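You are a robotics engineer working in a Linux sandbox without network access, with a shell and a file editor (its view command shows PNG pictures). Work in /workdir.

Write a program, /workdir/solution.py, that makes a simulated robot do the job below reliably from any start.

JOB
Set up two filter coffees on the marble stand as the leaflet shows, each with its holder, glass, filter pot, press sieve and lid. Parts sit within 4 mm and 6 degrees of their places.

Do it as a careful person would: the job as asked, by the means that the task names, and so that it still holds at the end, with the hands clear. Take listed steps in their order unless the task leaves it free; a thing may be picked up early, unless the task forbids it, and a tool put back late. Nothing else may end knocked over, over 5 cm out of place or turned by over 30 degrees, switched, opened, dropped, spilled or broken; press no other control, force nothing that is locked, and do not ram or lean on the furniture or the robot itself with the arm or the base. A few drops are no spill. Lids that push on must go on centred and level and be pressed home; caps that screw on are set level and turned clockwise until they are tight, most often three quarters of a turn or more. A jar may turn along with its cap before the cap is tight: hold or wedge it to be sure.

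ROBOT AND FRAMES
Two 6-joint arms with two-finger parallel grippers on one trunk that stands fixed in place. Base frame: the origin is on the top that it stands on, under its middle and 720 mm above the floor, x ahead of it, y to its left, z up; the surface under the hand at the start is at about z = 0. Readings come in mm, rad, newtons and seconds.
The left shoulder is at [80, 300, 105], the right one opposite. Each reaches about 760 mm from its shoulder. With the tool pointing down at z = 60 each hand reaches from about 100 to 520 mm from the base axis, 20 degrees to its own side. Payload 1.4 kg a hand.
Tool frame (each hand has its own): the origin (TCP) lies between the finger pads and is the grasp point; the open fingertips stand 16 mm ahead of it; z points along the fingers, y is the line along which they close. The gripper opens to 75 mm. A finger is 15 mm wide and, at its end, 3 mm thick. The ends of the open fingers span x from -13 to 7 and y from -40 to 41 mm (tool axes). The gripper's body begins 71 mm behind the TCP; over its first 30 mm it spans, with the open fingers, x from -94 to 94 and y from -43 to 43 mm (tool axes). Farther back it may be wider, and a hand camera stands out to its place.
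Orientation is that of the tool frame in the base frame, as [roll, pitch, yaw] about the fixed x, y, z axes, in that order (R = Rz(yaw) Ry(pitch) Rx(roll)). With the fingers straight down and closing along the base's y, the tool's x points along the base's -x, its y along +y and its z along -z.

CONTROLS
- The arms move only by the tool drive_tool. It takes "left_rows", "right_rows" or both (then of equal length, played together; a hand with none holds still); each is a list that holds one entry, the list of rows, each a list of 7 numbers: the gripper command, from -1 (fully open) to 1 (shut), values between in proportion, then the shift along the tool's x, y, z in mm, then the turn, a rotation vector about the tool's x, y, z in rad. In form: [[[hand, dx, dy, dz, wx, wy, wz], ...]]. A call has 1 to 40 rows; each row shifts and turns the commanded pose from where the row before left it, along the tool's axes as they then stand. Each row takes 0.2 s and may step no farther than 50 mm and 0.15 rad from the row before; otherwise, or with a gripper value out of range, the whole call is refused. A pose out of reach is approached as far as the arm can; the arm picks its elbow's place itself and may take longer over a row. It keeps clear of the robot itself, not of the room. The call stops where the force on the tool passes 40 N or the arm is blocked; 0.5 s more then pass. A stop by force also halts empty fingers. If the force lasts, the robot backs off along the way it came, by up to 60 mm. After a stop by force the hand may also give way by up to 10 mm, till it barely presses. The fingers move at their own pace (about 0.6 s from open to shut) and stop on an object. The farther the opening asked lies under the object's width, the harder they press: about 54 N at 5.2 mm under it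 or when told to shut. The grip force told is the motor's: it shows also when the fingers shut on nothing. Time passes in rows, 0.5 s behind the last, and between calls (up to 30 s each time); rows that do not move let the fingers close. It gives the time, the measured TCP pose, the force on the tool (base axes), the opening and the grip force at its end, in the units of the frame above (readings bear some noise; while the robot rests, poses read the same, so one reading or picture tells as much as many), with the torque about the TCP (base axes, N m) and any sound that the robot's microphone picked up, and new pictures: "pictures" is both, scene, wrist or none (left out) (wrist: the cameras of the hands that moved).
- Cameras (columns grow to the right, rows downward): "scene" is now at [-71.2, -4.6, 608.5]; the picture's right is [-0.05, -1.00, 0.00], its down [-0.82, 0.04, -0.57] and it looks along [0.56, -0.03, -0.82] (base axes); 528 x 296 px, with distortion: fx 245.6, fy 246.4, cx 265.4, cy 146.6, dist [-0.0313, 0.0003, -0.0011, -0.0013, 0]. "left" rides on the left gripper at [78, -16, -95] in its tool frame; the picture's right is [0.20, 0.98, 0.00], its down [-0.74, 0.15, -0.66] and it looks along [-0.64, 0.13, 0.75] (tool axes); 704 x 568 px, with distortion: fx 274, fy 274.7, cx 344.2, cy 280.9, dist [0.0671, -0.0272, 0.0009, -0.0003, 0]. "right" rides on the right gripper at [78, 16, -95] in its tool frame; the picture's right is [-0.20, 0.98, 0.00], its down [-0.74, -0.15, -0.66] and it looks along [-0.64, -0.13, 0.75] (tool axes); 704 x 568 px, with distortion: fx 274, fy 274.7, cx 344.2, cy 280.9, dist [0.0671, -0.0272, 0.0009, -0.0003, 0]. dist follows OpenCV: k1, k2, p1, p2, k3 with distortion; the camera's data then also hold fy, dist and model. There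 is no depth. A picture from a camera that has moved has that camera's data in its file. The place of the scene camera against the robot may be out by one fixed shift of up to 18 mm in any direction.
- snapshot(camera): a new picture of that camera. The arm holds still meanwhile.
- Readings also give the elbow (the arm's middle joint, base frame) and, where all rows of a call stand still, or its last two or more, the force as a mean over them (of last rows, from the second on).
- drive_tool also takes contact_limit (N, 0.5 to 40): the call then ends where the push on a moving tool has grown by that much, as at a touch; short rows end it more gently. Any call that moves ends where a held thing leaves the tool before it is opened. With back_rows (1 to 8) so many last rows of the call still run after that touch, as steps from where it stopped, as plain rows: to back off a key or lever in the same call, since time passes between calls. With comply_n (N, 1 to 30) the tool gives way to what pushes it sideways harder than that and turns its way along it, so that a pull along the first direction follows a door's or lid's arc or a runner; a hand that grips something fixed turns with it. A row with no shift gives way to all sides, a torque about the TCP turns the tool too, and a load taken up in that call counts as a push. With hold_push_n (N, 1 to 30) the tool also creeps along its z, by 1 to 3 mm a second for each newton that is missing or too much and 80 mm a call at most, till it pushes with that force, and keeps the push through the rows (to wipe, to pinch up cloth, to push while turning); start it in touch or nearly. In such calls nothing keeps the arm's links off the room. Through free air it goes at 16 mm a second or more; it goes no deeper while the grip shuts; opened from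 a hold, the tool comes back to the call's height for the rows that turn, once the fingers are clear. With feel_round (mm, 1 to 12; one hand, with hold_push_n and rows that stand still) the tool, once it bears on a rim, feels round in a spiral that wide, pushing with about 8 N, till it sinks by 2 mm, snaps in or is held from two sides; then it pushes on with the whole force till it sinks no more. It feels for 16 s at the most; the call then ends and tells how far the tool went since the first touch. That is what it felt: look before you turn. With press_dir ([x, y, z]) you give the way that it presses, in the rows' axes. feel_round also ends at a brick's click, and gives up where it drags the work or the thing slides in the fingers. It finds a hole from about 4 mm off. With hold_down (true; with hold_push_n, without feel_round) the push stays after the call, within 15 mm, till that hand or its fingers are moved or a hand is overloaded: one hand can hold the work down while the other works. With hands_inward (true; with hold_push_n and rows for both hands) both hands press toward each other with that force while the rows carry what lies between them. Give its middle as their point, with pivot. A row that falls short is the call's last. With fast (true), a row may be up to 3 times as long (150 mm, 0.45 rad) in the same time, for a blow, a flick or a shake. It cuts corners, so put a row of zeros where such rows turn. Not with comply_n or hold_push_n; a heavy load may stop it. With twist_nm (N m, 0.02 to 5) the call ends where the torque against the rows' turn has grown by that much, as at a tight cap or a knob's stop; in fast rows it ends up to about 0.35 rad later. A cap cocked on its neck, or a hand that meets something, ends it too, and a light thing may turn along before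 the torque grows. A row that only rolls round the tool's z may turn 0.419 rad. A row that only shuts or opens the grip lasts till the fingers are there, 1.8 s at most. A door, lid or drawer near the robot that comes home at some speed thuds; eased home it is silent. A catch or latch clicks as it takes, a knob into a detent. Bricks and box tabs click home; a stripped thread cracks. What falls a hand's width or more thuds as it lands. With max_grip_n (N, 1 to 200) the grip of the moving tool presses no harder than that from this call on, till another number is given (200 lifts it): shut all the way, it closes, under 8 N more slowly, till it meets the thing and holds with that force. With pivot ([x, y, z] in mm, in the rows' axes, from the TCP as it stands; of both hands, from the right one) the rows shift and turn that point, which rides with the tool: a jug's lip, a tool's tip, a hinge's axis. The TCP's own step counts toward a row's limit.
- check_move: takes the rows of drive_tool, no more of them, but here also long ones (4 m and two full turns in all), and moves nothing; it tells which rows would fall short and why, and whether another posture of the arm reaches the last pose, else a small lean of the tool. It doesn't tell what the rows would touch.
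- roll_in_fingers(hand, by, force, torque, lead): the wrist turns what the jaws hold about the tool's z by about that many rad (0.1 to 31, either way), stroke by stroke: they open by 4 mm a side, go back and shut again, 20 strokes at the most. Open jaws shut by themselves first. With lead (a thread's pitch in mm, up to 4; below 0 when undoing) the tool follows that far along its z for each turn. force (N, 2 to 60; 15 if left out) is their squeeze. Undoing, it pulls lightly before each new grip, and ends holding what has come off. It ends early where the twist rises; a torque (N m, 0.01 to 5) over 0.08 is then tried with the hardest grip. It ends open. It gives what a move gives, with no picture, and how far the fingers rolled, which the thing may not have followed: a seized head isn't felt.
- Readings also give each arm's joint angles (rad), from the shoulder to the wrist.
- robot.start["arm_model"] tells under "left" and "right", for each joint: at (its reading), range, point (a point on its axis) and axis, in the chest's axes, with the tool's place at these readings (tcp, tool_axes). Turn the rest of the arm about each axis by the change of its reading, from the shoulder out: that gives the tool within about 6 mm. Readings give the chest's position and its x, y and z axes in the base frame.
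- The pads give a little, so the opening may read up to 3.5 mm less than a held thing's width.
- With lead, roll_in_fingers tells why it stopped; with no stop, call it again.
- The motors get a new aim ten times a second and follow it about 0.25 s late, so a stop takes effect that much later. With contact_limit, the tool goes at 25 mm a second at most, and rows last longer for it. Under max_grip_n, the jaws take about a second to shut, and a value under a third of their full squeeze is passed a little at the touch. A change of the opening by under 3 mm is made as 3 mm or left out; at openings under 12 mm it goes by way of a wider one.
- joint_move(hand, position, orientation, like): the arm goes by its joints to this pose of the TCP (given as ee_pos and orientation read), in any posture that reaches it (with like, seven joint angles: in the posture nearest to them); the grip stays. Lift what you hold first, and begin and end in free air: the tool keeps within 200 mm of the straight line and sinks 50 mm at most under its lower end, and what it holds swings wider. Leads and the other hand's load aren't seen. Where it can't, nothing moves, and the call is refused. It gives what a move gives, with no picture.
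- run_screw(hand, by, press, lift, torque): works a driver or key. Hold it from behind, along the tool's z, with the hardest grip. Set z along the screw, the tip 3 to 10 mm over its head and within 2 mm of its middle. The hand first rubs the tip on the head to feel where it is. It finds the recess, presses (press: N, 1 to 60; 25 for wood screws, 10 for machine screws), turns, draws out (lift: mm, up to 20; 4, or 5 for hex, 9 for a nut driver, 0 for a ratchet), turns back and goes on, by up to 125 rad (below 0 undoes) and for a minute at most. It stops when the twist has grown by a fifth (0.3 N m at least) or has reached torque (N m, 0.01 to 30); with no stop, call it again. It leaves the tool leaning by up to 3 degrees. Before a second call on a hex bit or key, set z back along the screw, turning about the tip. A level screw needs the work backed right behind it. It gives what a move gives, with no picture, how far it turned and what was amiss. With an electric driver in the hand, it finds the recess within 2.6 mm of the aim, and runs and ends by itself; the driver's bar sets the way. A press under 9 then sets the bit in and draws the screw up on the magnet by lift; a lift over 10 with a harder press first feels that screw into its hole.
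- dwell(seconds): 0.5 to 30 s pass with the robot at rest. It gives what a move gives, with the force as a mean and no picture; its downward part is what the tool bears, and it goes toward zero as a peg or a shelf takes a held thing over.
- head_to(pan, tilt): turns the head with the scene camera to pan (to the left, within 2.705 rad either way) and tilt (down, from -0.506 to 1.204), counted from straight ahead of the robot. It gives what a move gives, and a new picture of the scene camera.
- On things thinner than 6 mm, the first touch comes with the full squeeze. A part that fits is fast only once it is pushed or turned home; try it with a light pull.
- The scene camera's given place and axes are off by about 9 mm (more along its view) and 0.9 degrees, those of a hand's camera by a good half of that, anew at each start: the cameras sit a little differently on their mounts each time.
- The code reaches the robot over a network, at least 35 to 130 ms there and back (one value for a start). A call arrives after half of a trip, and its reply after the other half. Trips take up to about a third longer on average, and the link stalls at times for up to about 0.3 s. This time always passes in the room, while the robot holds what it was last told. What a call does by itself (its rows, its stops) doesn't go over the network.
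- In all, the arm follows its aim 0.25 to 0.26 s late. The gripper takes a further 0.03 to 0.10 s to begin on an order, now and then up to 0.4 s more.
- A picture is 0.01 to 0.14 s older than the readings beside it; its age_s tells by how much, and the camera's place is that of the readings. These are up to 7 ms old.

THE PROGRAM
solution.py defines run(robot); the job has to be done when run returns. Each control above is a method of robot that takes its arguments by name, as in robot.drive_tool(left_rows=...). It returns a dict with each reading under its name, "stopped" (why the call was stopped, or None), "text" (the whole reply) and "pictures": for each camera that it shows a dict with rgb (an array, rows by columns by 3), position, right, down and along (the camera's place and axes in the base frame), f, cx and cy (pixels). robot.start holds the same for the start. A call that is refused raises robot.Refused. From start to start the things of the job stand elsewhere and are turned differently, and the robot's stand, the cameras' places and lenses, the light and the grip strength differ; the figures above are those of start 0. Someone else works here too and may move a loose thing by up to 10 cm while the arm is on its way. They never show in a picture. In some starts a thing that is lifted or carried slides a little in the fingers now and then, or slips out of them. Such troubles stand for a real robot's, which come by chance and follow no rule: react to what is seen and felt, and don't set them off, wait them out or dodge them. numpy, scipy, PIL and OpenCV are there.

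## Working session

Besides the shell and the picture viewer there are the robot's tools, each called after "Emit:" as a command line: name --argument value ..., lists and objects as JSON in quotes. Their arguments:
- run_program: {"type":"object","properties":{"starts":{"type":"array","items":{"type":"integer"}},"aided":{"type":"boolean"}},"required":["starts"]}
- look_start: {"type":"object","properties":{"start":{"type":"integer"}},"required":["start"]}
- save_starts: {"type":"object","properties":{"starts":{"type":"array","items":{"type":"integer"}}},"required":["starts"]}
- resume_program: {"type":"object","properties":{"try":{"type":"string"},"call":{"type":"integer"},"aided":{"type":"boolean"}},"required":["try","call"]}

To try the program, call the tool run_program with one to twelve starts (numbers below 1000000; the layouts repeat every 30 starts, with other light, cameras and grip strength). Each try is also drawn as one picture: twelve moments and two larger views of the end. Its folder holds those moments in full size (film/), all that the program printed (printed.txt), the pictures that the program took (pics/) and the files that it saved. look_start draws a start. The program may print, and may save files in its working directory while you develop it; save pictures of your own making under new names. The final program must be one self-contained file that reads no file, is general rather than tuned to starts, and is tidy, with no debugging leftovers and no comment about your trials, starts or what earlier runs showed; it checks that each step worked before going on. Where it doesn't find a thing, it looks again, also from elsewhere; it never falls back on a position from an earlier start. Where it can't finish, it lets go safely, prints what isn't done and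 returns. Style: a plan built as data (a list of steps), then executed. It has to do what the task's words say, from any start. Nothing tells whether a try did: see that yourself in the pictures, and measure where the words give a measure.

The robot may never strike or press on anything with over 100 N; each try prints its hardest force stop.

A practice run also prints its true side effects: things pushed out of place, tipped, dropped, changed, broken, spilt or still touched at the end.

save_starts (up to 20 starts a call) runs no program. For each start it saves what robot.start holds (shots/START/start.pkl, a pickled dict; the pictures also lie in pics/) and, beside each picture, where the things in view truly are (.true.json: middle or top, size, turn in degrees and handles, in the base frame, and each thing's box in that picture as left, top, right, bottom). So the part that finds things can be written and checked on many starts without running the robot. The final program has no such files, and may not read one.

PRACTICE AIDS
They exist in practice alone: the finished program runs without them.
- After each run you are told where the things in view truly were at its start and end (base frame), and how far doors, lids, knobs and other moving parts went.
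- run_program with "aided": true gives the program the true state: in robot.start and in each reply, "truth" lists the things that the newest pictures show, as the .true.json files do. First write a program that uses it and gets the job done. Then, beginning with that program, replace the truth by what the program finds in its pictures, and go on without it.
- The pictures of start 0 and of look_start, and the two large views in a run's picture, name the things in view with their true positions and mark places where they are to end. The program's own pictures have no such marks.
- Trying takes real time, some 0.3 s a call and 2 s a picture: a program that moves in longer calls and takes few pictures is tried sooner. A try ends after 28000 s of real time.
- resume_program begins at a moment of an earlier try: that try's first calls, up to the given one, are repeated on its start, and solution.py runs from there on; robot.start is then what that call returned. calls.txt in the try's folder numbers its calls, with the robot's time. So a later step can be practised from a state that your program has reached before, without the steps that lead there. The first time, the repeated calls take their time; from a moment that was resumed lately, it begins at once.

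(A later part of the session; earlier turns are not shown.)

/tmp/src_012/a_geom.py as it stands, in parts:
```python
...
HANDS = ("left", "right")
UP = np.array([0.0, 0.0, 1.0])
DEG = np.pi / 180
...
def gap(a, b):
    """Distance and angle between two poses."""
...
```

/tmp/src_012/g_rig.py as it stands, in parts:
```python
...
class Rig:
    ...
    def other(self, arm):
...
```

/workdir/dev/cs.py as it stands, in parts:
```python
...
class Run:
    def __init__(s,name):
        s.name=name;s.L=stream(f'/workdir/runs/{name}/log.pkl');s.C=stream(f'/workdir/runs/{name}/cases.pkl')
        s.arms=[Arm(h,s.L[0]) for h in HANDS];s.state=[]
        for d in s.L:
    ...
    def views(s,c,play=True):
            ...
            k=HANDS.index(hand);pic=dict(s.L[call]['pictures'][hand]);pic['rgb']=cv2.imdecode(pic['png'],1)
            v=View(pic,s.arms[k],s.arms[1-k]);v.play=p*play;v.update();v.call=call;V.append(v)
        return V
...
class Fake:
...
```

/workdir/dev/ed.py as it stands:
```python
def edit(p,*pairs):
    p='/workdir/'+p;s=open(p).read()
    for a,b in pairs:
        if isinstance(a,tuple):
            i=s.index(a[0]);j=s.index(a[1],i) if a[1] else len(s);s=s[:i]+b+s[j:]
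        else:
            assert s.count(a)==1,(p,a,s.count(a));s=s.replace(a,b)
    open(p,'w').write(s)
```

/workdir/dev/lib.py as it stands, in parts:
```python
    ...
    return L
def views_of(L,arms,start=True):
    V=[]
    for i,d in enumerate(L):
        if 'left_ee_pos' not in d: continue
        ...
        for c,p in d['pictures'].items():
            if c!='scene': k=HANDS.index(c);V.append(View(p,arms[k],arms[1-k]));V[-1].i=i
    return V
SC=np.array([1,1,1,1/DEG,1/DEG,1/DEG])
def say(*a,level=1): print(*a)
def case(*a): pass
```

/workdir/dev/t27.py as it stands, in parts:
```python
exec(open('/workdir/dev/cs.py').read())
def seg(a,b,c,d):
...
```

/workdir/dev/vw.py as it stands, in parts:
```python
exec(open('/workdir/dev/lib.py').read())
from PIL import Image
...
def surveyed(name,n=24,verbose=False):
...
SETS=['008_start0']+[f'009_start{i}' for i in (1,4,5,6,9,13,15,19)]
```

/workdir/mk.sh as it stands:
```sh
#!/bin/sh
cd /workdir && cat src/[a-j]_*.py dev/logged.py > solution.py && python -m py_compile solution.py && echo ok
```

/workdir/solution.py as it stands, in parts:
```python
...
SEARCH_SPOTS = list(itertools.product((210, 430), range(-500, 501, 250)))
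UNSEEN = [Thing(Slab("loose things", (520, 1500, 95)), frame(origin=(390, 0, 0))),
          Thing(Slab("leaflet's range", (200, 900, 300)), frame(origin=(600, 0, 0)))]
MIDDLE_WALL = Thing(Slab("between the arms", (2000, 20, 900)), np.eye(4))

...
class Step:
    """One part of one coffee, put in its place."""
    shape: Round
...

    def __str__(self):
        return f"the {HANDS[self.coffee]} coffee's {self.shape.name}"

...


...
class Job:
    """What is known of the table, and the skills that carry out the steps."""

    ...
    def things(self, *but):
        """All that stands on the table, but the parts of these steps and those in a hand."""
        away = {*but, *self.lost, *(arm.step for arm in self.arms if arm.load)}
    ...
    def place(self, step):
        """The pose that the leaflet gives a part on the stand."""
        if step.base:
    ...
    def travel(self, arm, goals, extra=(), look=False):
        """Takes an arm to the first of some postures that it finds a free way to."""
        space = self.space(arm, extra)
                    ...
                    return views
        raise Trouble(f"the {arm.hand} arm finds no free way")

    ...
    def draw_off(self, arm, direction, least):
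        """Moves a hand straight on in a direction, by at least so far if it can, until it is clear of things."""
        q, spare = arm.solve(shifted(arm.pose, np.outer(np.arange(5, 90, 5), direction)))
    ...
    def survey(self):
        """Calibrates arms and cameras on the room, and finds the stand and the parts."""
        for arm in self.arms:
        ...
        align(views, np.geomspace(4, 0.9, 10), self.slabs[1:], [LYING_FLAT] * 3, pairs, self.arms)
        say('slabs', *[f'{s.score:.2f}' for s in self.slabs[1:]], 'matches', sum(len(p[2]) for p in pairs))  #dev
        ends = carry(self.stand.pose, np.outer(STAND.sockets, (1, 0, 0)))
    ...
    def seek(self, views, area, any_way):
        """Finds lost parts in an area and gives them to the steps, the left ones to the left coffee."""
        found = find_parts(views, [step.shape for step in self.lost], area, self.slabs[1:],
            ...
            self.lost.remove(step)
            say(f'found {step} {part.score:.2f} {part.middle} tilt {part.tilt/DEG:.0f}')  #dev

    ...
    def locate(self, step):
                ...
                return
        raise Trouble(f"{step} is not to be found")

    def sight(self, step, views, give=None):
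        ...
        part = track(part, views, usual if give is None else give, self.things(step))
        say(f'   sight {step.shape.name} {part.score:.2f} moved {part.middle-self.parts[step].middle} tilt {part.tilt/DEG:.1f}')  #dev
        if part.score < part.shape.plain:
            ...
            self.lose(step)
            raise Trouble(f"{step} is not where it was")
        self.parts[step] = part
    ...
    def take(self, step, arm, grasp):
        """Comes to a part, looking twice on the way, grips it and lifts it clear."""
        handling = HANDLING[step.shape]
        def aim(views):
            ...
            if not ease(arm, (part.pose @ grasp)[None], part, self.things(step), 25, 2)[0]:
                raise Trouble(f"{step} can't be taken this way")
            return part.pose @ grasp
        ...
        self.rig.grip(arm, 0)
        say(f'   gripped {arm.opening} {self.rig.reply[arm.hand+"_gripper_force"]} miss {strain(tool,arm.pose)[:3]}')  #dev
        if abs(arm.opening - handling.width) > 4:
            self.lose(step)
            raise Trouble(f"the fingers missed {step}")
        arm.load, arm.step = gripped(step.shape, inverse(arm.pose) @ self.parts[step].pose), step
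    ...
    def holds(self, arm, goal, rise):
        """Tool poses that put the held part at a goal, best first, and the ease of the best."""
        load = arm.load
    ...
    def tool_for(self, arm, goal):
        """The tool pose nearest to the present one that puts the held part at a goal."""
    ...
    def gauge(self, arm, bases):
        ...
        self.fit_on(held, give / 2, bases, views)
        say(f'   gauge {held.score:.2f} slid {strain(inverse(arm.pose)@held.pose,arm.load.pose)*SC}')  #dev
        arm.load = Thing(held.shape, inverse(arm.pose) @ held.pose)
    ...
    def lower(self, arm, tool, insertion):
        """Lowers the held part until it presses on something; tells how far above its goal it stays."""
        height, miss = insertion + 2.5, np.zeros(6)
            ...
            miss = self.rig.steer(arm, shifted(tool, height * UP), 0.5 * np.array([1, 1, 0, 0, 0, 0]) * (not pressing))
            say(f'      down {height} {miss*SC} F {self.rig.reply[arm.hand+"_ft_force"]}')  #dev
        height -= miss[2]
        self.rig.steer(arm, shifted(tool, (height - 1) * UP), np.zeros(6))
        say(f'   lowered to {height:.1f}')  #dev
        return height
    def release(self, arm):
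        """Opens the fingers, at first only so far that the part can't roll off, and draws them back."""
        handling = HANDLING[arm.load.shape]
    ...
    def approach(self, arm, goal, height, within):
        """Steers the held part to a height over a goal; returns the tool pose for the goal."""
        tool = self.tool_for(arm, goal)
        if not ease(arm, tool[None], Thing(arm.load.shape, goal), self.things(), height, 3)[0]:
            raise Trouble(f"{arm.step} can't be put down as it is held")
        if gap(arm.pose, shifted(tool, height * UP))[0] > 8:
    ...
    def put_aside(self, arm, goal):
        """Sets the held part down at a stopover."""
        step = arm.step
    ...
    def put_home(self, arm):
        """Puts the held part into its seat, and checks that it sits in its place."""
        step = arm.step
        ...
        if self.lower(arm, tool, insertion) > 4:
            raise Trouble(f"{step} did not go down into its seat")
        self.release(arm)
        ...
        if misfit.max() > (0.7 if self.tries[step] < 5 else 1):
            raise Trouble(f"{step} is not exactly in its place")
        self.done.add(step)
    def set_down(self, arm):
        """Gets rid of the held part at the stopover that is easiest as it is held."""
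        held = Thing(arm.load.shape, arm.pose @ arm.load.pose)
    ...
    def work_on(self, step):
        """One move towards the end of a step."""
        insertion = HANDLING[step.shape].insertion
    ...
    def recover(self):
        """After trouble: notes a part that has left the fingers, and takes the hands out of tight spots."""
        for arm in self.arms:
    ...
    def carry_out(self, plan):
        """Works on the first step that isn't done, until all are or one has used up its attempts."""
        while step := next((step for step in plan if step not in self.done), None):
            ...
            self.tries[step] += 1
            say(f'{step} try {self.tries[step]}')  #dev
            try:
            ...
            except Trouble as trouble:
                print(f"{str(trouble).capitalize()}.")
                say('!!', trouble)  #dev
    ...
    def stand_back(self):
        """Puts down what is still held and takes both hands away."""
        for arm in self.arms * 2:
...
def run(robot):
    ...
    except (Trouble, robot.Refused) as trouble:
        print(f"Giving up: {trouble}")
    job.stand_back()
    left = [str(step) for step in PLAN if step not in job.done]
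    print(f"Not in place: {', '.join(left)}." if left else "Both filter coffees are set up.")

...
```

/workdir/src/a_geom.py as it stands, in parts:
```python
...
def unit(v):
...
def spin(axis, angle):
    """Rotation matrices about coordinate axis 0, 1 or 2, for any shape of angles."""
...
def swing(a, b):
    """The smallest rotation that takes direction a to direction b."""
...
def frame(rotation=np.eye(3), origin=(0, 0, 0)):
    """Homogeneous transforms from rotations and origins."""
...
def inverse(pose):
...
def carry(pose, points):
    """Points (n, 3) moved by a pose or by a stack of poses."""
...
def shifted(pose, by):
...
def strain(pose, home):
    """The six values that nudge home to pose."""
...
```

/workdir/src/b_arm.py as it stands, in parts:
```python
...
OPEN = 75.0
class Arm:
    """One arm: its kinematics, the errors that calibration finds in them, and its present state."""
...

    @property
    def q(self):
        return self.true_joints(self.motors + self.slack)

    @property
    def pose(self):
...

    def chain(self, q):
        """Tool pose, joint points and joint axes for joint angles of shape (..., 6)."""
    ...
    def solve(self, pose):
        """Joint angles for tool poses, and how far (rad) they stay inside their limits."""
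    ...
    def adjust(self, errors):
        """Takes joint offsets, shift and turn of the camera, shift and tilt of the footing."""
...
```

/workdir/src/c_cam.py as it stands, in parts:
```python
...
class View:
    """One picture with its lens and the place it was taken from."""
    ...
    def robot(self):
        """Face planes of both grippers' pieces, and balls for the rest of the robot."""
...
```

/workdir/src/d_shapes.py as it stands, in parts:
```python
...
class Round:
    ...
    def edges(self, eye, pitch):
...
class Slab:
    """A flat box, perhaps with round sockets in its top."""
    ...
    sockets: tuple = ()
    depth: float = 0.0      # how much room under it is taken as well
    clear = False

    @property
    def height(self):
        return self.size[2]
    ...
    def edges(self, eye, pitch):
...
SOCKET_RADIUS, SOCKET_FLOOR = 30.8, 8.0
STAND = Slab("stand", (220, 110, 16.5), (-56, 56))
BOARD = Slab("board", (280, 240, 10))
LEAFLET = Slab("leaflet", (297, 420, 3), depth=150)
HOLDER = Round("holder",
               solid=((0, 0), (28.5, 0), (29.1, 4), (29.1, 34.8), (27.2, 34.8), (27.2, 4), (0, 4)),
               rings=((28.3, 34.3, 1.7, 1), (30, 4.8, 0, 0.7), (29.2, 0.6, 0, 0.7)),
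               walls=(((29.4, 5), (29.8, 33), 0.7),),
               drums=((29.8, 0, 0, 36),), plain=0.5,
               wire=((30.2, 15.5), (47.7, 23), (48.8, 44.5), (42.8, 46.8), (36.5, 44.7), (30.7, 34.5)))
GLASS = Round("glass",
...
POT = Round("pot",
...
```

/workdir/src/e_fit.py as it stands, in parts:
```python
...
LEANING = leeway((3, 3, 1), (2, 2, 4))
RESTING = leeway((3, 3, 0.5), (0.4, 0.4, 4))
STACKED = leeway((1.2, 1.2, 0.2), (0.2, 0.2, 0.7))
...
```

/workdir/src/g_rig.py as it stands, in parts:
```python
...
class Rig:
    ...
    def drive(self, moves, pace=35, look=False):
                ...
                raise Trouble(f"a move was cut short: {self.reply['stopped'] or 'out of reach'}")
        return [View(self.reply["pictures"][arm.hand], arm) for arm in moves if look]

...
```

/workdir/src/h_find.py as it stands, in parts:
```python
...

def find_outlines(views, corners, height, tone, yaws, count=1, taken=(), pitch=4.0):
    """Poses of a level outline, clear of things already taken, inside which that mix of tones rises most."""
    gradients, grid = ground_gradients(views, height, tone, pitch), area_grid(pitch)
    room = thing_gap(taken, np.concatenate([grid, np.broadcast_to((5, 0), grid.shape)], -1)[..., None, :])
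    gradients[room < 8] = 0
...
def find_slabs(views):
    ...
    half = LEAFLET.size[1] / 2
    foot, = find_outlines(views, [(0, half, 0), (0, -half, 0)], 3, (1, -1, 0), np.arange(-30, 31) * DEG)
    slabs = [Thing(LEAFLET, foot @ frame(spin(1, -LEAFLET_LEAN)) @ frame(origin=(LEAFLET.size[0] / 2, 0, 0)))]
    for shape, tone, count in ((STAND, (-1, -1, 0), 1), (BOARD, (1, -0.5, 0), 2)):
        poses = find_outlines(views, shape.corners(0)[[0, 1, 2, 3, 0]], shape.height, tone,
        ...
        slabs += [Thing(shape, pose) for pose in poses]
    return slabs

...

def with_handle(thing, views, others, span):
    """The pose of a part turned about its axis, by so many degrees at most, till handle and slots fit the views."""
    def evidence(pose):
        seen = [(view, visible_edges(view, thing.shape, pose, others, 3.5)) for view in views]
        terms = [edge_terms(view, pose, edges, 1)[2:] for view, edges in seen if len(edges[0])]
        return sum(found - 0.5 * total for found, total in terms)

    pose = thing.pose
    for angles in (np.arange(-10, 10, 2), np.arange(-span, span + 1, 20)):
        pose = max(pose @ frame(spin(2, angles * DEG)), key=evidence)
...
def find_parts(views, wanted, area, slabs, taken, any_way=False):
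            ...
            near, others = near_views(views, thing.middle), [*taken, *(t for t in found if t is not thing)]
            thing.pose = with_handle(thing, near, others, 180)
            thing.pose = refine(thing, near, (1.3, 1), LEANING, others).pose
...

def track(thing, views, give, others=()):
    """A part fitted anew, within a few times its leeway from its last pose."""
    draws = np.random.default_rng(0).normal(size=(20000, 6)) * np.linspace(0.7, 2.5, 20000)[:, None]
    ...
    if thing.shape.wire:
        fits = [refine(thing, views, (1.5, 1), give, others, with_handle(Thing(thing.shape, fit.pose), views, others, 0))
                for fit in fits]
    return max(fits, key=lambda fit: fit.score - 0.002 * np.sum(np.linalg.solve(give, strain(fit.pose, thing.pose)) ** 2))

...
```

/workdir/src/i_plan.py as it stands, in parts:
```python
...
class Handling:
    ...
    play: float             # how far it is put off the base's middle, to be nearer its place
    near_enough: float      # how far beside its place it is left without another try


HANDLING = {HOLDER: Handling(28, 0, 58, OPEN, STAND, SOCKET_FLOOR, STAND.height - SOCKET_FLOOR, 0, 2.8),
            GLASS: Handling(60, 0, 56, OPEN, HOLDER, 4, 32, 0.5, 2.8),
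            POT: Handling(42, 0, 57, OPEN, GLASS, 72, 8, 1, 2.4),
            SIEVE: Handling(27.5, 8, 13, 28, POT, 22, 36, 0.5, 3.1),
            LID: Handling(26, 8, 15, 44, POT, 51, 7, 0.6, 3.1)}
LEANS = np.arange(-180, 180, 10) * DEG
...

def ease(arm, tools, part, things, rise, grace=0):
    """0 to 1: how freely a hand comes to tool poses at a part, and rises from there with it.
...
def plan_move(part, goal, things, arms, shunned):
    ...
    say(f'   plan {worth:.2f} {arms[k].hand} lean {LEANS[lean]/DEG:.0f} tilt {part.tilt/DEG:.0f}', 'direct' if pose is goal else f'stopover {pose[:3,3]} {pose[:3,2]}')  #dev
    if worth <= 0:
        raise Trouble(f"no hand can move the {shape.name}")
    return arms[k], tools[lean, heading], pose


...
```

```bash
cd /workdir && cat > src/j_job.py <<'EOF'


# ---------------------------------------------------------------- the job

# Tool poses of the left hand: x, y, z (mm), heading, lean, roll (degrees). The right hand mirrors them.
SURVEY = [(120, 590, 170, 50, 20, 70), (230, 510, 160, 5, 15, 60), (320, 480, 140, -40, 40, 5),
          (380, 500, 170, -20, 50, 15), (360, 530, 160, 100, 20, -40), (410, 410, 180, 85, 45, -20),
          (380, 310, 190, 40, 15, -75), (370, 240, 150, 60, 40, -20), (190, 290, 210, -10, 45, 70),
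          (120, 70, 160, -85, 55, -50), (240, 110, 150, -90, 50, 5), (350, 130, 160, -70, 5, 70)]
SEARCH_SPOTS = list(itertools.product((210, 430), range(-500, 501, 250)))
LOOSE_THINGS = Thing(Slab("loose things", (520, 1500, 95)), frame(origin=(390, 0, 0)))
LEAFLET_RANGE = Thing(Slab("leaflet's range", (200, 900, 300)), frame(origin=(600, 0, 0)))
MIDDLE_WALL = Thing(Slab("between the arms", (2000, 40, 900)), np.eye(4))
OVER_SEAT = Slab("over a seat", (110, 110, 95))
ARM_FOOT = Slab("arm's foot", (130, 130, 100))


@dataclass(frozen=True)
class Step:
    """One part of one coffee, put in its place."""
    shape: Round
    coffee: int

    def __str__(self):
        return f"the {HANDS[self.coffee]} coffee's {self.shape.name}"

    @property
    def below(self):
        """The steps whose parts carry this one, lowest first."""
        base = Step(HANDLING[self.shape].base, self.coffee)
        return [] if base.shape is STAND else [*base.below, base]


PLAN = [Step(shape, coffee) for shape in (HOLDER, GLASS, POT, SIEVE, LID) for coffee in (0, 1)]
ATTEMPTS = 12
ALLOWED_SHIFT, ALLOWED_TURN = 4.0, 6 * DEG
STILL_GOOD = 0.92       # the share of these that passes where another try isn't worth it
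PRESS = 9.0             # how far (mm) the command leads a part that is pressed home


class Job:
    """What is known of the table, and the skills that carry out the steps."""

    def __init__(self, robot):
        self.rig = Rig(robot)
        self.arms = self.rig.arms
        self.slabs = []                             # leaflet, stand, two boards
        self.parts = {}                             # step -> where its part was last seen
        self.lost = set(PLAN)                       # steps whose part has to be looked for
        self.done = set()
        self.tries = dict.fromkeys(PLAN, 0)
        self.shunned = {step: [] for step in PLAN}  # grasps that led to trouble

    @property
    def stand(self):
        return self.slabs[1]

    def things(self, *but):
        """All that stands on the table, but the parts of these steps and those in a hand."""
        away = {*but, *self.lost, *(arm.step for arm in self.arms if arm.load)}
        return self.slabs + [part for step, part in self.parts.items() if step not in away]

    def place(self, step):
        """The pose that the leaflet gives a part on the stand."""
        x = STAND.sockets[step.coffee]
        height = sum(HANDLING[each.shape].seat for each in (*step.below, step))
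        return self.stand.pose @ frame(spin(2, np.pi * (x < 0)), (x, 0, height))

    def seat(self, step):
        """That pose, moved along with the part under it as far as it has to be."""
        if not step.below:
            return self.place(step)
        aside = (self.parts[step.below[-1]].pose - self.place(step.below[-1]))[:3, 3] * (1, 1, 0)
        return shifted(self.place(step), aside - unit(aside) * min(HANDLING[step.shape].play, np.linalg.norm(aside)))

    def misfit(self, step):
        """How far a part is from its place, as a share of what is allowed."""
        part, place = self.parts[step], Thing(step.shape, self.place(step))
        turned = gap(part.pose, place.pose)[1] if step.shape.wire else part.tilt
        return max(np.linalg.norm(part.middle - place.middle) / ALLOWED_SHIFT, turned / ALLOWED_TURN)

    def lose(self, step):
        """Notes that a part has to be looked for, and so have those that it carried."""
        gone = {step} | {each for each in self.done if step in each.below}
        self.lost |= gone
        self.done -= gone

    # ------------------------------------------------------------ getting about

    def space(self, arm, extra=(), sweep=()):
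        """The room for an arm, while the other one stays put or goes through some postures."""
        return Space(arm, [*self.things(), *extra], arm_balls(arm.other, [arm.other.q, *sweep]), arm.opening, arm.load)

    def travel(self, arm, goals, extra=(), look=False):
        """Takes an arm to the first of some postures that it finds a free way to."""
        space = self.space(arm, extra)
        for goal in goals:
            for level in ([False] if not arm.load else [True] if arm.load.shape is POT else [True, False]):
                legs = space.route(arm.q, goal, level)
                if legs:
                    arm.bias = np.zeros(6)
                    views = self.rig.drive({arm: legs}, 25 if arm.load else 35, look)
                    self.rig.check_free(arm)
                    return views
        raise Trouble(f"the {arm.hand} arm finds no free way")

    def park(self, arm, extra=()):
        goal = posture(arm, *PARKED)
        if joint_travel(arm.q, goal) > 25 and not arm.load:
            self.travel(arm, [goal], extra)

    def draw_off(self, arm, direction, least):
        """Moves a hand straight on in a direction, by at least so far if it can, until it is clear of things."""
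        distances = np.arange(5, 90, 5)
        q, spare = arm.solve(shifted(arm.pose, np.outer(distances, direction)))
        worth = np.minimum(self.space(arm).room(q), TRAVEL_ROOM) + np.minimum(distances, least)
        worth[np.minimum.accumulate(spare) < 0.01] = -np.inf
        if np.isfinite(worth.max()):
            self.rig.slide(arm, arm.chain(q[worth.argmax()])[0], 10)

    # ------------------------------------------------------------ looking

    def survey(self):
        """Calibrates arms and cameras on the room, and finds the stand and the parts."""
        for arm in self.arms:
            arm.adjust(ARM_USUAL)
        self.rig.drive({arm: [arm.q - np.outer((0, 0.15), np.eye(6)[1])] for arm in self.arms})
        views = []
        for pose in SURVEY:
            moves = {arm: Space(arm, [LOOSE_THINGS, LEAFLET_RANGE, MIDDLE_WALL]).route(arm.q, posture(arm, *pose))
                     for arm in self.arms}
            if any(moves.values()):
                views += self.rig.drive({arm: legs for arm, legs in moves.items() if legs}, look=True)
        pairs = calibrate(views, self.arms)
        self.slabs = find_slabs(views)
        align(views, np.geomspace(4, 0.9, 10), self.slabs[1:], [LYING_FLAT] * 3, pairs, self.arms)
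        say('slabs', *[f'{s.score:.2f}' for s in self.slabs[1:]], 'matches', sum(len(p[2]) for p in pairs))  #dev
        self.face_stand()
        self.seek(views, AREA, False)
        case('survey', None, views, self)  #dev
        for arm in self.arms:
            self.park(arm, [LOOSE_THINGS])

    def face_stand(self):
        """Gives each coffee the socket on its own side."""
        ends = carry(self.stand.pose, np.outer(STAND.sockets, (1, 0, 0)))
        reach = [[np.linalg.norm((end - arm.base)[:2]) for end in ends] for arm in self.arms]
        if max(reach[0][0], reach[1][1]) > max(reach[0][1], reach[1][0]):
            self.stand.pose = self.stand.pose @ frame(spin(2, np.pi))

    def seek(self, views, area, any_way):
        """Finds lost parts in an area and gives them to the steps, the left ones to the left coffee."""
        taken = [thing for thing in self.things() if thing.shape is not BOARD]
        taken += [Thing(ARM_FOOT, frame(origin=arm.base * (1, 1, 0))) for arm in self.arms] + [Thing(POLE, np.eye(4))]
        found = find_parts(views, [step.shape for step in self.lost], area, self.slabs[1:], taken, any_way)
        for part in sorted(found, key=lambda part: -abs(part.middle[1] - self.stand.middle[1])):
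            side = int(part.middle[1] < self.stand.middle[1])
            step = min((step for step in self.lost if step.shape is part.shape), key=lambda step: step.coffee != side)
            self.parts[step] = part
            self.lost.remove(step)
            say(f'found {step} {part.score:.2f} {part.middle} tilt {part.tilt/DEG:.0f}')  #dev

    def look_around(self, point, danger=(), count=6):
        """Views of the surroundings of a point from several sides, taken by the empty hands."""
        views, danger = [], [LOOSE_THINGS, *danger]
        for arm in sorted(self.arms, key=lambda arm: np.linalg.norm(point - arm.base)):
            with suppress(Trouble):
                self.park(arm.other, danger)
            options = [] if arm.load else viewpoints(self.space(arm, danger), point, (260, 320, 400))
            for _ in range(count - 2):
                if len(options) and len(views) < count:
                    with suppress(Trouble):
                        views += self.travel(arm, options[:4], danger, look=True)
                    eyes = (arm.chain(options)[0] @ arm.mount)[:, :3, 3]
                    options = options[np.linalg.norm(eyes - (arm.pose @ arm.mount)[:3, 3], axis=1) > 130]
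        return views

    def locate(self, step):
        """Looks for a part in its seat if it was last seen there, then round that place, then all over the table."""
        last, seat = [self.parts[step].middle[:2]] if step in self.parts else [], self.seat(step)
        if last and np.linalg.norm(last[0] - seat[:2, 3]) < 60:
            views = self.look_around(seat[:3, 3] + step.shape.height * UP, [Thing(OVER_SEAT, seat)], 4)
            part = track(Thing(step.shape, seat), views, ASKEW, self.things(), 180)
            say(f'   in seat? {part.score:.2f} {strain(part.pose,seat)*SC}')  #dev
            if part.score > step.shape.plain + 0.05:
                self.parts[step] = part
                self.lost.remove(step)
                return self.inspect(step, views)
        hint = last[0] if last else self.slabs[2 + step.coffee].middle[:2]
        for x, y in last + sorted(SEARCH_SPOTS, key=lambda spot: np.linalg.norm(spot - hint)):
            views = self.look_around(np.array([x, y, 30]))
            self.seek(views, ((x - 160, x + 160), (y - 160, y + 160)), True)
            case('locate', step, views, self)  #dev
            if step not in self.lost:
                return None
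        raise Trouble(f"{step} is not to be found")

    def locate_stand(self):
        """Finds the stand anew, with what is on it."""
        before = self.stand.pose
        views = self.look_around(self.stand.middle)
        yaws = np.arctan2(before[1, 0], before[0, 0]) + np.arange(-90, 90, 2) * DEG
        pose, = find_outlines(views, STAND, yaws, 1, self.slabs[:1])
        stand = refine(Thing(STAND, pose), views, (5, 3, 2, 1), LYING_FLAT, self.things()[2:])
        say(f'   stand {stand.score:.2f} {strain(stand.pose,before)*SC}')  #dev
        if stand.score > STAND.plain:
            self.stand.pose = stand.pose
            self.ride_along(before, ())

    def ride_along(self, before, but):
        """Moves the parts on the stand, but some, as the stand has moved."""
        for step in self.done:
            if step not in but:
                self.parts[step].pose = self.stand.pose @ inverse(before) @ self.parts[step].pose

    def sight(self, step, views):
        """Fits a resting part anew in some views; one that they don't show counts as lost."""
        part, give = settled(self.parts[step], (0, BOARD.height, self.place(step)[2, 3]))
        part = track(part, views, give, self.things(step))
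        say(f'   sight {step.shape.name} {part.score:.2f} moved {part.middle-self.parts[step].middle} tilt {part.tilt/DEG:.1f}')  #dev
        if part.score < part.shape.plain:
            case('unseen', step, views, self)  #dev
            self.lose(step)
            raise Trouble(f"{step} is not where it was")
        self.parts[step] = part
        case('sight', step, views, self)  #dev
        return part

    def measure_on_stand(self, step, part, give, views):
        """A part measured against the stand and the parts that are to carry it, if these are still there."""
        before, bases = self.stand.pose, [self.stand] + [self.parts[each] for each in step.below]
        poses = [b.pose for b in (part, *bases)]  #dev
        part = measure(part, give, bases, views, self.things(step))
        say('   fit', *[f'| {b.shape.name} {b.score:.2f} {np.round(strain(b.pose,p)[:3],1)}' for b,p in zip((part,*bases),poses)])  #dev
        self.ride_along(before, (*step.below, step))
        if self.stand.score < STAND.plain:
            self.locate_stand()
            raise Trouble("the stand is not where it was")
        if bases[-1].score < bases[-1].shape.plain - 0.05:
            self.lose(step.below[-1])
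            raise Trouble(f"{step.below[-1]} is not where it was")
        return part

    def inspect(self, step, views, limit=None):
        """Counts a step as done if the views show its part in its place, and undoes those under it that aren't."""
        self.done.discard(step)
        part = self.measure_on_stand(step, self.parts[step], LEANING * 1.5, views)
        if part.score < part.shape.plain:
            case('unseen', step, views, self)  #dev
            self.lose(step)
            raise Trouble(f"{step} is not to be seen in its seat")
        self.parts[step] = part
        say(f'   placed {self.misfit(step):.2f} {strain(part.pose,self.place(step))*SC} below {[round(float(self.misfit(s)),2) for s in step.below]}')  #dev
        case('placed', step, views, self)  #dev
        if step.shape is not GLASS:
            self.done -= {each for each in step.below[-1:] if each.shape is POT and self.misfit(each) > STILL_GOOD}
        if self.misfit(step) > (limit or (HANDLING[step.shape].near_enough if self.tries[step] < 6 else STILL_GOOD)):
            raise Trouble(f"{step} is not exactly in its place")
        self.parts[step] = settled(part, [self.place(step)[2, 3]], 1.5)[0]
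        self.done.add(step)

    # ------------------------------------------------------------ taking

    def take(self, step, arm, grasp):
        """Comes to a part, looking twice on the way, grips it and lifts it clear."""
        handling = HANDLING[step.shape]

        def aim(views):
            part = self.sight(step, views)
            if not ease(arm, (part.pose @ grasp)[None], part, self.things(step), 25, 2)[0]:
                raise Trouble(f"{step} can't be taken this way")
            return part.pose @ grasp

        self.park(arm.other)
        self.rig.grip(arm, handling.opening)
        tool = aim(self.travel(arm, [arm.solve(backed(self.parts[step].pose @ grasp, BACK_OFF))[0]], look=True))
        tool = aim(self.rig.slide(arm, backed(tool, 0.5 * BACK_OFF), look=True))
        self.rig.steer(arm, backed(tool, 0.4 * BACK_OFF))
        self.rig.slide(arm, backed(tool, 4), 10)
        self.rig.settle(arm, tool, 1.3, 3)
        self.rig.grip(arm, 0)
        say(f'   gripped {arm.opening} {self.rig.reply[arm.hand+"_gripper_force"]} miss {strain(tool,arm.pose)[:3]}')  #dev
        if abs(arm.opening - handling.width) > 4:
            self.lose(step)
            raise Trouble(f"the fingers missed {step}")
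        arm.load, arm.step = gripped(step.shape, inverse(arm.pose) @ self.parts[step].pose), step
        self.draw_off(arm, UP, 20)

    # ------------------------------------------------------------ putting

    def holds(self, arm, goal, rise):
        """Tool poses that put the held part at a goal, best first, and the ease of the best."""
        load = arm.load
        upright = goal[2, 2] > 0.99 and not load.shape.wire
        spins = frame(spin(2, [0] if load.shape.wire else np.arange(0, 360, 5 if upright else 2) * DEG))
        tools = goal @ spins @ inverse(load.pose)
        worth = ease(arm, tools, Thing(load.shape, goal), self.things(), rise, 2)
        return tools[np.argsort(-worth)[:np.count_nonzero(worth)]], worth.max()

    def bring(self, arm, goal, insertion):
        """Carries the held part over a goal, and brings the other hand's camera to watch from the side."""
        tools, _ = self.holds(arm, goal, insertion + HOVER)
        self.park(arm.other)
        self.travel(arm, arm.solve(shifted(tools[::3][:4], (insertion + HOVER) * UP))[0])
        tool, point = tool_for(arm, goal), goal[:3, 3] + (insertion + 10) * UP
        sweep = arm.solve(np.array([shifted(tool, -PRESS * UP), backed(tool, 0.7 * BACK_OFF)]))[0]
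        options = viewpoints(self.space(arm.other, sweep=sweep), point, (170, 200, 240, 300, 380),
                             (arm.pose @ arm.mount)[:3, 3] - point)
        with suppress(Trouble):
            self.travel(arm.other, options[:6])

    def gauge(self, arm, on_stand):
        """Measures in both hands' pictures how the part lies in the fingers."""
        views = self.rig.look(*self.arms)
        thought = Thing(arm.load.shape, arm.pose @ arm.load.pose)
        for factor in (1, 2.5):
            give = factor * leeway_in_hand(thought, arm.pose)
            held = (self.measure_on_stand(arm.step, thought, give, views) if on_stand
                    else measure(thought, give, [], views, self.things()))
            say(f'   gauge {held.score:.2f} slid {strain(inverse(arm.pose)@held.pose,arm.load.pose)*SC}')  #dev
            if held.score > held.shape.plain + 0.1:
                break
        if held.score > held.shape.plain:
            arm.load = Thing(held.shape, inverse(arm.pose) @ held.pose)
        self.parts[arm.step] = held  #dev
        case('gauge', arm.step, views, self)  #dev

    def approach(self, arm, goal, height, within):
        """Steers the held part to a height over a goal; returns the tool pose for the goal."""
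        tool = tool_for(arm, goal)
        if not ease(arm, tool[None], Thing(arm.load.shape, goal), self.things(), height, 3)[0]:
            raise Trouble(f"{arm.step} can't be put down as it is held")
        if gap(arm.pose, shifted(tool, height * UP))[0] > 8:
            self.rig.steer(arm, shifted(tool, (height + 7) * UP))
        self.rig.settle(arm, shifted(tool, height * UP), within)
        return tool

    def lower(self, arm, tool, insertion):
        """Lowers the held part until it presses on something; tells how far above its goal it stays."""
        height, miss = insertion + 2.5, np.zeros(6)
        while miss[2] > -PRESS and height > -2 * PRESS:
            height -= 2.5 if height > insertion - 3 else 5
            pressing = height < 0 or miss[2] < -5
            miss = self.rig.steer(arm, shifted(tool, height * UP), 0.5 * np.array([1, 1, 0, 0, 0, 0]) * (not pressing))
            say(f'      down {height} {miss*SC} F {self.rig.reply[arm.hand+"_ft_force"]}')  #dev
        height -= miss[2]
        self.rig.steer(arm, shifted(tool, (height - 1) * UP), np.zeros(6))
        say(f'   lowered to {height:.1f}')  #dev
        return height

    def release(self, arm):
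        """Opens the fingers, at first only so far that the part can't roll off, and draws them back."""
        handling = HANDLING[arm.load.shape]
        self.parts[arm.step], arm.load = Thing(arm.load.shape, arm.pose @ arm.load.pose), None
        if self.parts[arm.step].tilt > 0.5:
            self.rig.grip(arm, handling.width + 6)
            self.rig.relax(arm)
        self.rig.grip(arm, handling.opening)
        self.draw_off(arm, -arm.pose[:3, 2], 45)

    def put_aside(self, arm, goal):
        """Sets the held part down at a stopover."""
        step = arm.step
        self.bring(arm, goal, 0)
        self.gauge(arm, False)
        self.lower(arm, self.approach(arm, goal, 4, 2), 0)
        self.release(arm)
        self.parts[step] = Thing(step.shape, shifted(self.parts[step].pose, (goal - self.parts[step].pose)[2, 3] * UP))
        self.sight(step, self.rig.look(*self.arms))

    def put_home(self, arm):
        """Puts the held part into its seat, and checks that it sits in its place."""
        step, insertion = arm.step, HANDLING[arm.step.shape].insertion
        self.bring(arm, self.seat(step), insertion)
        for height, within in ((7, 1.5), (3, 0.7)):
            self.gauge(arm, True)
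            tool = self.approach(arm, self.seat(step), insertion + height, within)
        if self.lower(arm, tool, insertion) > 4:
            raise Trouble(f"{step} did not go down into its seat")
        self.release(arm)
        self.inspect(step, self.rig.look(*self.arms))

    def set_down(self, arm):
        """Gets rid of the held part at the stopover that is easiest as it is held."""
        held = Thing(arm.load.shape, arm.pose @ arm.load.pose)
        poses = stopover_poses(held, self.things(), self.arms, np.random.default_rng(self.tries[arm.step]), 25)
        worth = [self.holds(arm, pose, HOVER)[1] * (2 + pose[2, 2]) for pose in poses]
        if not any(worth):
            raise Trouble(f"there is nowhere to set {arm.step} down")
        self.put_aside(arm, poses[np.argmax(worth)])

    # ------------------------------------------------------------ carrying out the plan

    def work_on(self, step):
        """One move towards the end of a step."""
        for arm in self.arms:
            if arm.load:
                fits = arm.step == step and self.holds(arm, self.seat(step), HANDLING[step.shape].insertion + HOVER)[1]
                return self.put_home(arm) if fits and self.tries[step] % 4 else self.set_down(arm)
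        if step in self.lost:
            return self.locate(step)
        goal = self.seat(step)
        move = plan_move(self.parts[step], goal, self.things(step), self.arms, self.shunned[step])
        if move is None:
            self.lose(step)
            raise Trouble(f"no hand can move {step}")
        arm, grasp, target = move
        self.shunned[step].append((arm, self.parts[step].pose @ grasp))
        self.take(step, arm, grasp)
        self.shunned[step].pop()
        return self.put_home(arm) if target is goal else self.put_aside(arm, target)

    def review(self):
        """A last look at both coffees; what has been disturbed since it was placed is no longer done."""
        views = self.look_around(self.stand.middle + 100 * UP, count=4)
        for step in PLAN[-2:]:
            self.inspect(step, views, STILL_GOOD)

    def recover(self):
        """After trouble: notes a part that has left the fingers, and takes the hands out of tight spots."""
        for arm in self.arms:
            if arm.has_lost_load:
                self.parts[arm.step] = Thing(arm.load.shape, arm.pose @ arm.load.pose)
                self.lose(arm.step)
                arm.load = None
        for arm in self.arms:
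            with suppress(Trouble):
                if arm.load:
                    self.draw_off(arm, UP, 5)
                elif arm.wanted_opening == 0 or self.space(arm, [LOOSE_THINGS]).room(arm.q) < 0:
                    self.rig.grip(arm, max(arm.wanted_opening, min(arm.opening + 20, OPEN)))
                    self.draw_off(arm, -arm.pose[:3, 2], 40)

    def attempt(self, action, *arguments):
        """Tells whether an action went without trouble; if not, recovers from that."""
        try:
            action(*arguments)
        except Trouble as trouble:
            print(f"{str(trouble).capitalize()}.")
            say('!!', trouble)  #dev
            dump(self)  #dev
            self.recover()
            return False
        return True

    def carry_out(self, plan):
        """Works on the first step that isn't done, until all are or one has used up its attempts."""
        for _ in range(3):
            while step := next((step for step in plan if step not in self.done), None):
                if self.tries[step] == ATTEMPTS:
                    return
                self.tries[step] += 1
                say(f'{step} try {self.tries[step]}')  #dev
                self.attempt(self.work_on, step)
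            if self.attempt(self.review) and len(self.done) == len(plan):
                return

    def let_go(self, arm):
        """Lowers the held part where it is, until something carries it, and releases it."""
        held = Thing(arm.load.shape, arm.pose @ arm.load.pose)
        self.lower(arm, shifted(arm.pose, -held.pose[2, 3] * UP), held.pose[2, 3])
        self.release(arm)

    def stand_back(self):
        """Puts down what is still held and takes both hands away."""
        for arm in self.arms:
            for action in (self.set_down, self.set_down, self.let_go):
                if arm.load:
                    self.attempt(action, arm)
        for arm in self.arms:
            self.attempt(self.park, arm)


def run(robot):
    job = Job(robot)
    try:
        job.survey()
        job.carry_out(PLAN)
    except (Trouble, robot.Refused) as trouble:
        print(f"Giving up: {trouble}")
    job.stand_back()
    left = [str(step) for step in PLAN if step not in job.done]
    print(f"Not in place: {', '.join(left)}." if left else "Both filter coffees are set up.")
EOF
python - <<'EOF'
exec(open('/workdir/dev/ed.py').read())
edit('src/b_arm.py',('''    def chain(self, q):''','''    @property
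    def has_lost_load(self):
        return bool(self.load) and self.opening < HANDLING[self.load.shape].width - 8

    def chain(self, q):'''))
edit('src/g_rig.py',('''        return [View(''','''            if any(arm.has_lost_load for arm in self.arms):
                raise Trouble("a part has slipped out of the fingers")
        return [View('''))
edit('src/d_shapes.py',('''    depth: float = 0.0      # how much room under it is taken as well
    clear = False
''','''    depth: float = 0.0      # how much room under it is taken as well
    tone: tuple = ()        # the mix of brightness, warmth and greenness in which it exceeds the table
    plain = 0.55
    clear = False
'''),("(-56, 56))","(-56, 56), tone=(-1, -1, 0))"),("(280, 240, 10))","(280, 240, 10), tone=(1, -0.5, 0))"),("(297, 420, 3), depth=150)","(297, 420, 3), depth=150, tone=(1, -1, 0))"))
edit('src/e_fit.py',("RESTING = leeway(","ASKEW = leeway((5, 5, 4), (9, 9, 4))\nRESTING = leeway("))
edit('src/h_find.py',
('''def find_outlines(views, corners, height, tone, yaws, count=1, taken=(), pitch=4.0):
    """Poses of a level outline, clear of things already taken, inside which that mix of tones rises most."""
    gradients, grid = ground_gradients(views, height, tone, pitch), area_grid(pitch)
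''','''def find_outlines(views, slab, yaws, count=1, taken=(), corners=None, pitch=4.0):
    """Poses of a slab's level outline, clear of things already taken, inside which its tone rises most."""
    gradients, grid = ground_gradients(views, slab.height, slab.tone, pitch), area_grid(pitch)
    corners = corners or slab.corners(0)[[0, 1, 2, 3, 0]]
'''),
("find_outlines(views, [(0, half, 0), (0, -half, 0)], 3, (1, -1, 0), np.arange(-30, 31) * DEG)","find_outlines(views, LEAFLET, np.arange(-30, 31) * DEG, corners=[(0, half, 0), (0, -half, 0)])"),
(('''    for shape, tone, count in (''','''    return slabs'''),'''    for shape, count in ((STAND, 1), (BOARD, 2)):
        slabs += [Thing(shape, pose) for pose in find_outlines(views, shape, np.arange(0, 180, 2) * DEG, count, slabs)]
'''),
("def track(thing, views, give, others=()):","def track(thing, views, give, others, span=0):"),
('''from its last pose."""''','''from its last pose; a handle may be a span further round."""'''),
('''        fits = [refine(thing, views, (1.5, 1), give, others, with_handle(Thing(thing.shape, fit.pose), views, others, 0))
                for fit in fits]
''','''        if span:
            thing = Thing(thing.shape, with_handle(thing.shape, max(fits, key=lambda fit: fit.score).pose, views, others, span))
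            return refine(thing, views, (1.5, 1), give, others)
        fits = [refine(thing, views, (1.5, 1), give, others, with_handle(thing.shape, fit.pose, views, others, 0))
                for fit in fits]
'''),
("def with_handle(thing, views, others, span):","def with_handle(shape, pose, views, others, span):"),
('''    def evidence(pose):
        seen = [(view, visible_edges(view, thing.shape, pose, others, 3.5)) for view in views]
        terms = [edge_terms(view, pose, edges, 1)[2:] for view, edges in seen if len(edges[0])]''','''    def evidence(turned):
        seen = [(view, visible_edges(view, shape, turned, others, 3.5)) for view in views]
        terms = [edge_terms(view, turned, edges, 1)[2:] for view, edges in seen if len(edges[0])]'''),
("    pose = thing.pose\n    for angles","    for angles"),
("with_handle(thing, near, others, 180)","with_handle(thing.shape, thing.pose, near, others, 180)"))
edit('src/i_plan.py',
("near_enough: float      # how far beside its place it is left without another try","near_enough: float      # the share of the allowed misfit that is left without another try"),
("SOCKET_FLOOR, 0, 2.8)","SOCKET_FLOOR, 0, 0.65)"),("0.5, 2.8)","0.5, 0.7)"),("1, 2.4)","1, 0.6)"),("0.5, 3.1)","0.5, 0.78)"),("0.6, 3.1)","0.6, 0.78)"),
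('''    if worth <= 0:
        raise Trouble(f"no hand can move the {shape.name}")
    return arms[k], tools[lean, heading], pose
''','''    return (arms[k], tools[lean, heading], pose) if worth > 0 else None
'''),
('''def ease(arm''','''def tool_for(arm, goal):
    """The tool pose nearest to the present one that puts the held part at a goal."""
    if not arm.load.shape.wire:
        held = arm.pose @ arm.load.pose
        goal = frame(swing(held[:3, 2], goal[:3, 2]) @ held[:3, :3], goal[:3, 3])
    return goal @ inverse(arm.load.pose)


def ease(arm'''))
edit('dev/cs.py',("s.arms=[Arm(h,s.L[0]) for h in HANDS];","s.arms=Rig(Fake(s.L[0])).arms;"),("View(pic,s.arms[k],s.arms[1-k])","View(pic,s.arms[k])"))
edit('dev/lib.py',("View(p,arms[k],arms[1-k])","View(p,arms[k])"),("def views_of(L,arms,start=True):\n","def views_of(L,arms,start=True):\n    arms[0].other,arms[1].other=arms[::-1]\n"),("def case(*a): pass","def case(*a): pass\ndef dump(*a): pass"))
open('/workdir/dev/logged.py','a').write('''def dump(job): case('trouble',next((a.step for a in job.arms if a.load),None),[],job)
''')
EOF
./mk.sh; rm runs/*/cal.pkl; export OMP_NUM_THREADS=1; python dev/t13.py 0 > /tmp/o0 & python dev/t13.py 1; wait; cat /tmp/o0
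```

```text
ok
009_start1 [0.85 0.74 0.7 ] 10 21s lid 0.87 1/1 | pot 0.84 1/1 | lid 0.80 2/1 | pot 0.78 1/-0 | hol 0.76 1/1/y-0 | hol 0.72 2/0/y-0 | sie 0.71 1/0 | sie 0.65 2/1 | gla 0.65 1/0 | gla 0.56 2/-0
009_start5 [0.87 0.7  0.73] 10 20s lid 0.86 1/1 | pot 0.83 2/1 | lid 0.78 1/-0 | hol 0.70 2/0/y-1 | sie 0.69 1/1 | hol 0.65 2/-0/y-1 | sie 0.61 2/1 | pot 0.59 2/0 | gla 0.54 3/1 | gla 0.51 3/-1
009_start9 [0.89 0.69 0.64] 9 20s lid 0.85 2/0 | pot 0.84 1/0 | lid 0.78 1/0 | hol 0.77 2/0/y0 | hol 0.74 1/0/y1 | pot 0.74 2/1 | sie 0.69 2/1 | gla 0.67 2/0 | gla 0.66 3/-0
009_start15 [0.91 0.66 0.57] 10 21s lid 0.82 2/1 | pot 0.77 2/1 | pot 0.75 1/1 | hol 0.74 2/0/y-1 | lid 0.70 1/0 | hol 0.70 2/2/y-0 | sie 0.61 1/0 | sie 0.50 2/0 | gla 0.64 2/0 | gla 0.58 1/0
008_start0 [0.91 0.68 0.59] 10 21s lid 0.86 1/-0 | pot 0.77 1/1 | pot 0.75 1/-0 | lid 0.73 0/0 | hol 0.72 1/-0/y0 | sie 0.67 1/1 | sie 0.67 2/1 | hol 0.67 2/1/y-0 | gla 0.53 1/0 | gla 0.50 1/1
009_start4 [0.88 0.72 0.67] 10 20s pot 0.85 2/1 | lid 0.81 1/1 | hol 0.76 1/0/y-0 | lid 0.75 2/1 | pot 0.74 1/1 | hol 0.72 2/0/y1 | sie 0.66 2/-0 | sie 0.66 2/0 | gla 0.66 2/0 | gla 0.59 4/-1
009_start6 [0.87 0.62 0.64] 10 20s lid 0.81 2/0 | pot 0.81 1/1 | lid 0.77 1/-1 | hol 0.72 2/1/y0 | hol 0.67 1/0/y-0 | sie 0.67 1/0 | pot 0.65 2/1 | sie 0.62 2/1 | gla 0.57 2/0 | gla 0.56 1/1
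009_start13 [0.91 0.66 0.63] 10 20s lid 0.82 1/0 | pot 0.80 1/0 | lid 0.76 1/-1 | hol 0.74 2/1/y-0 | hol 0.74 2/1/y1 | pot 0.70 2/0 | sie 0.64 1/0 | sie 0.61 1/0 | gla 0.66 2/0 | gla 0.56 1/0
009_start19 [0.77 0.56 0.59] 9 21s lid 0.79 1/0 | pot 0.71 2/1 | lid 0.67 2/1 | hol 0.66 2/-1/y0 | sie 0.65 3/-0 | pot 0.63 1/2 | hol 0.60 3/2/y-7 | gla 0.64 4/1 | gla 0.48 3/0
```

```bash
cd /workdir && python - <<'EOF'
exec(open('/workdir/dev/ed.py').read())
edit('src/j_job.py',
(('''        last, seat = [self.parts''','''            views = self.look_around(seat'''),'''        last, seat = [self.parts[step].middle[:2]] if step in self.parts else [], self.place(step)
        if last and np.linalg.norm(last[0] - seat[:2, 3]) < 60 and self.done >= set(step.below):
'''),
('''        hint = last[0] if last else self.slabs[2 + step.coffee].middle[:2]
        for x, y in last + sorted(SEARCH_SPOTS, key=lambda spot: np.linalg.norm(spot - hint)):
''','''        hint = last[0] if last else self.slabs[2 + step.coffee].middle[:2]
        for x, y in [hint] + sorted(SEARCH_SPOTS, key=lambda spot: np.linalg.norm(spot - hint)):
'''),
('''        if step in self.lost:
            return self.locate(step)
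''','''        if self.lost:
            return self.locate(min(self.lost, key=PLAN.index))
'''),("# leaflet, stand, two boards","# leaflet, stand, left and right board"))
edit('src/h_find.py',('''        slabs += [Thing(shape, pose) for pose in find_outlines(views, shape, np.arange(0, 180, 2) * DEG, count, slabs)]
''','''        poses = find_outlines(views, shape, np.arange(0, 180, 2) * DEG, count, slabs)
        slabs += [Thing(shape, pose) for pose in sorted(poses, key=lambda pose: -pose[1, 3])]
'''))
EOF
cat > dev/t28.py <<'EOF'
exec(open('/workdir/dev/vw.py').read())
for n in SETS[int(sys.argv[1])::2][:3]:
    L,arms,V,slabs=surveyed(n);t=time.time();S={s.name:s for s in PARTS}
    F=[Thing(S[a],b,c) for a,b,c in pickle.load(open(f'runs/{n}/parts.pkl','rb'))]
    taken=[*slabs[:2],*F]+[Thing(ARM_FOOT, frame(origin=arm.base * (1, 1, 0))) for arm in arms] + [Thing(POLE, np.eye(4))]
    out=[]
    for sh in PARTS:
        f=sorted([f for y in (-600,-200,200) for f in search(sh,V,((50,590),(y,y+400)),slabs[1:],taken,rests(sh),6)],key=lambda f:-f.score)
        out.append(f"{sh.name} {f[0].score:.2f} {f[1].score:.2f} {f[2].score:.2f} @{np.round(f[0].middle)} t{f[0].tilt/DEG:.0f}")
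    print(n,f'{time.time()-t:.0f}s',' | '.join(out),flush=True)
EOF
./mk.sh; export OMP_NUM_THREADS=1; python dev/t28.py 0 > /tmp/o0 & python dev/t28.py 1; wait; cat /tmp/o0
```

```text
ok
009_start1 73s holder 0.37 0.36 0.33 @[505. 196.  23.] t23 | glass 0.39 0.36 0.35 @[506. 214.  51.] t150 | pot 0.49 0.44 0.42 @[ 506. -163.   38.] t154 | sieve 0.41 0.41 0.40 @[508. 201.  23.] t31 | lid 0.43 0.38 0.37 @[187. 332.  14.] t135
009_start5 71s holder 0.31 0.30 0.28 @[506. 287.  24.] t27 | glass 0.42 0.41 0.37 @[ 505. -163.   48.] t150 | pot 0.41 0.41 0.33 @[ 509. -158.   36.] t157 | sieve 0.40 0.39 0.38 @[ 497. -171.   24.] t32 | lid 0.41 0.39 0.34 @[498. 198.  25.] t23
009_start9 75s holder 0.42 0.38 0.37 @[504. 192.  25.] t158 | glass 0.43 0.36 0.34 @[502. 180.  48.] t153 | pot 0.38 0.32 0.32 @[ 490. -308.   37.] t155 | sieve 0.70 0.49 0.35 @[ 454. -524.   27.] t2 | lid 0.37 0.37 0.37 @[ 454. -528.   25.] t19
008_start0 74s holder 0.35 0.34 0.30 @[312. -35.  23.] t17 | glass 0.38 0.34 0.34 @[ 501. -375.   51.] t149 | pot 0.39 0.33 0.33 @[ 495. -311.   39.] t155 | sieve 0.40 0.40 0.34 @[513.  35.  25.] t25 | lid 0.39 0.37 0.35 @[236. -35.  15.] t140
009_start4 71s holder 0.40 0.40 0.39 @[498. 179.  28.] t25 | glass 0.46 0.45 0.40 @[ 494. -196.   50.] t148 | pot 0.49 0.46 0.45 @[ 518. -194.   38.] t154 | sieve 0.50 0.37 0.36 @[513. 164.  24.] t24 | lid 0.47 0.47 0.40 @[500. 169.  24.] t30
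009_start6 75s holder 0.39 0.30 0.28 @[ 469. -176.   25.] t156 | glass 0.31 0.28 0.28 @[ 390. -359.   36.] t85 | pot 0.37 0.32 0.32 @[ 508. -248.   32.] t25 | sieve 0.42 0.34 0.33 @[ 466. -182.   21.] t17 | lid 0.42 0.41 0.36 @[ 64. 219.  17.] t7
```

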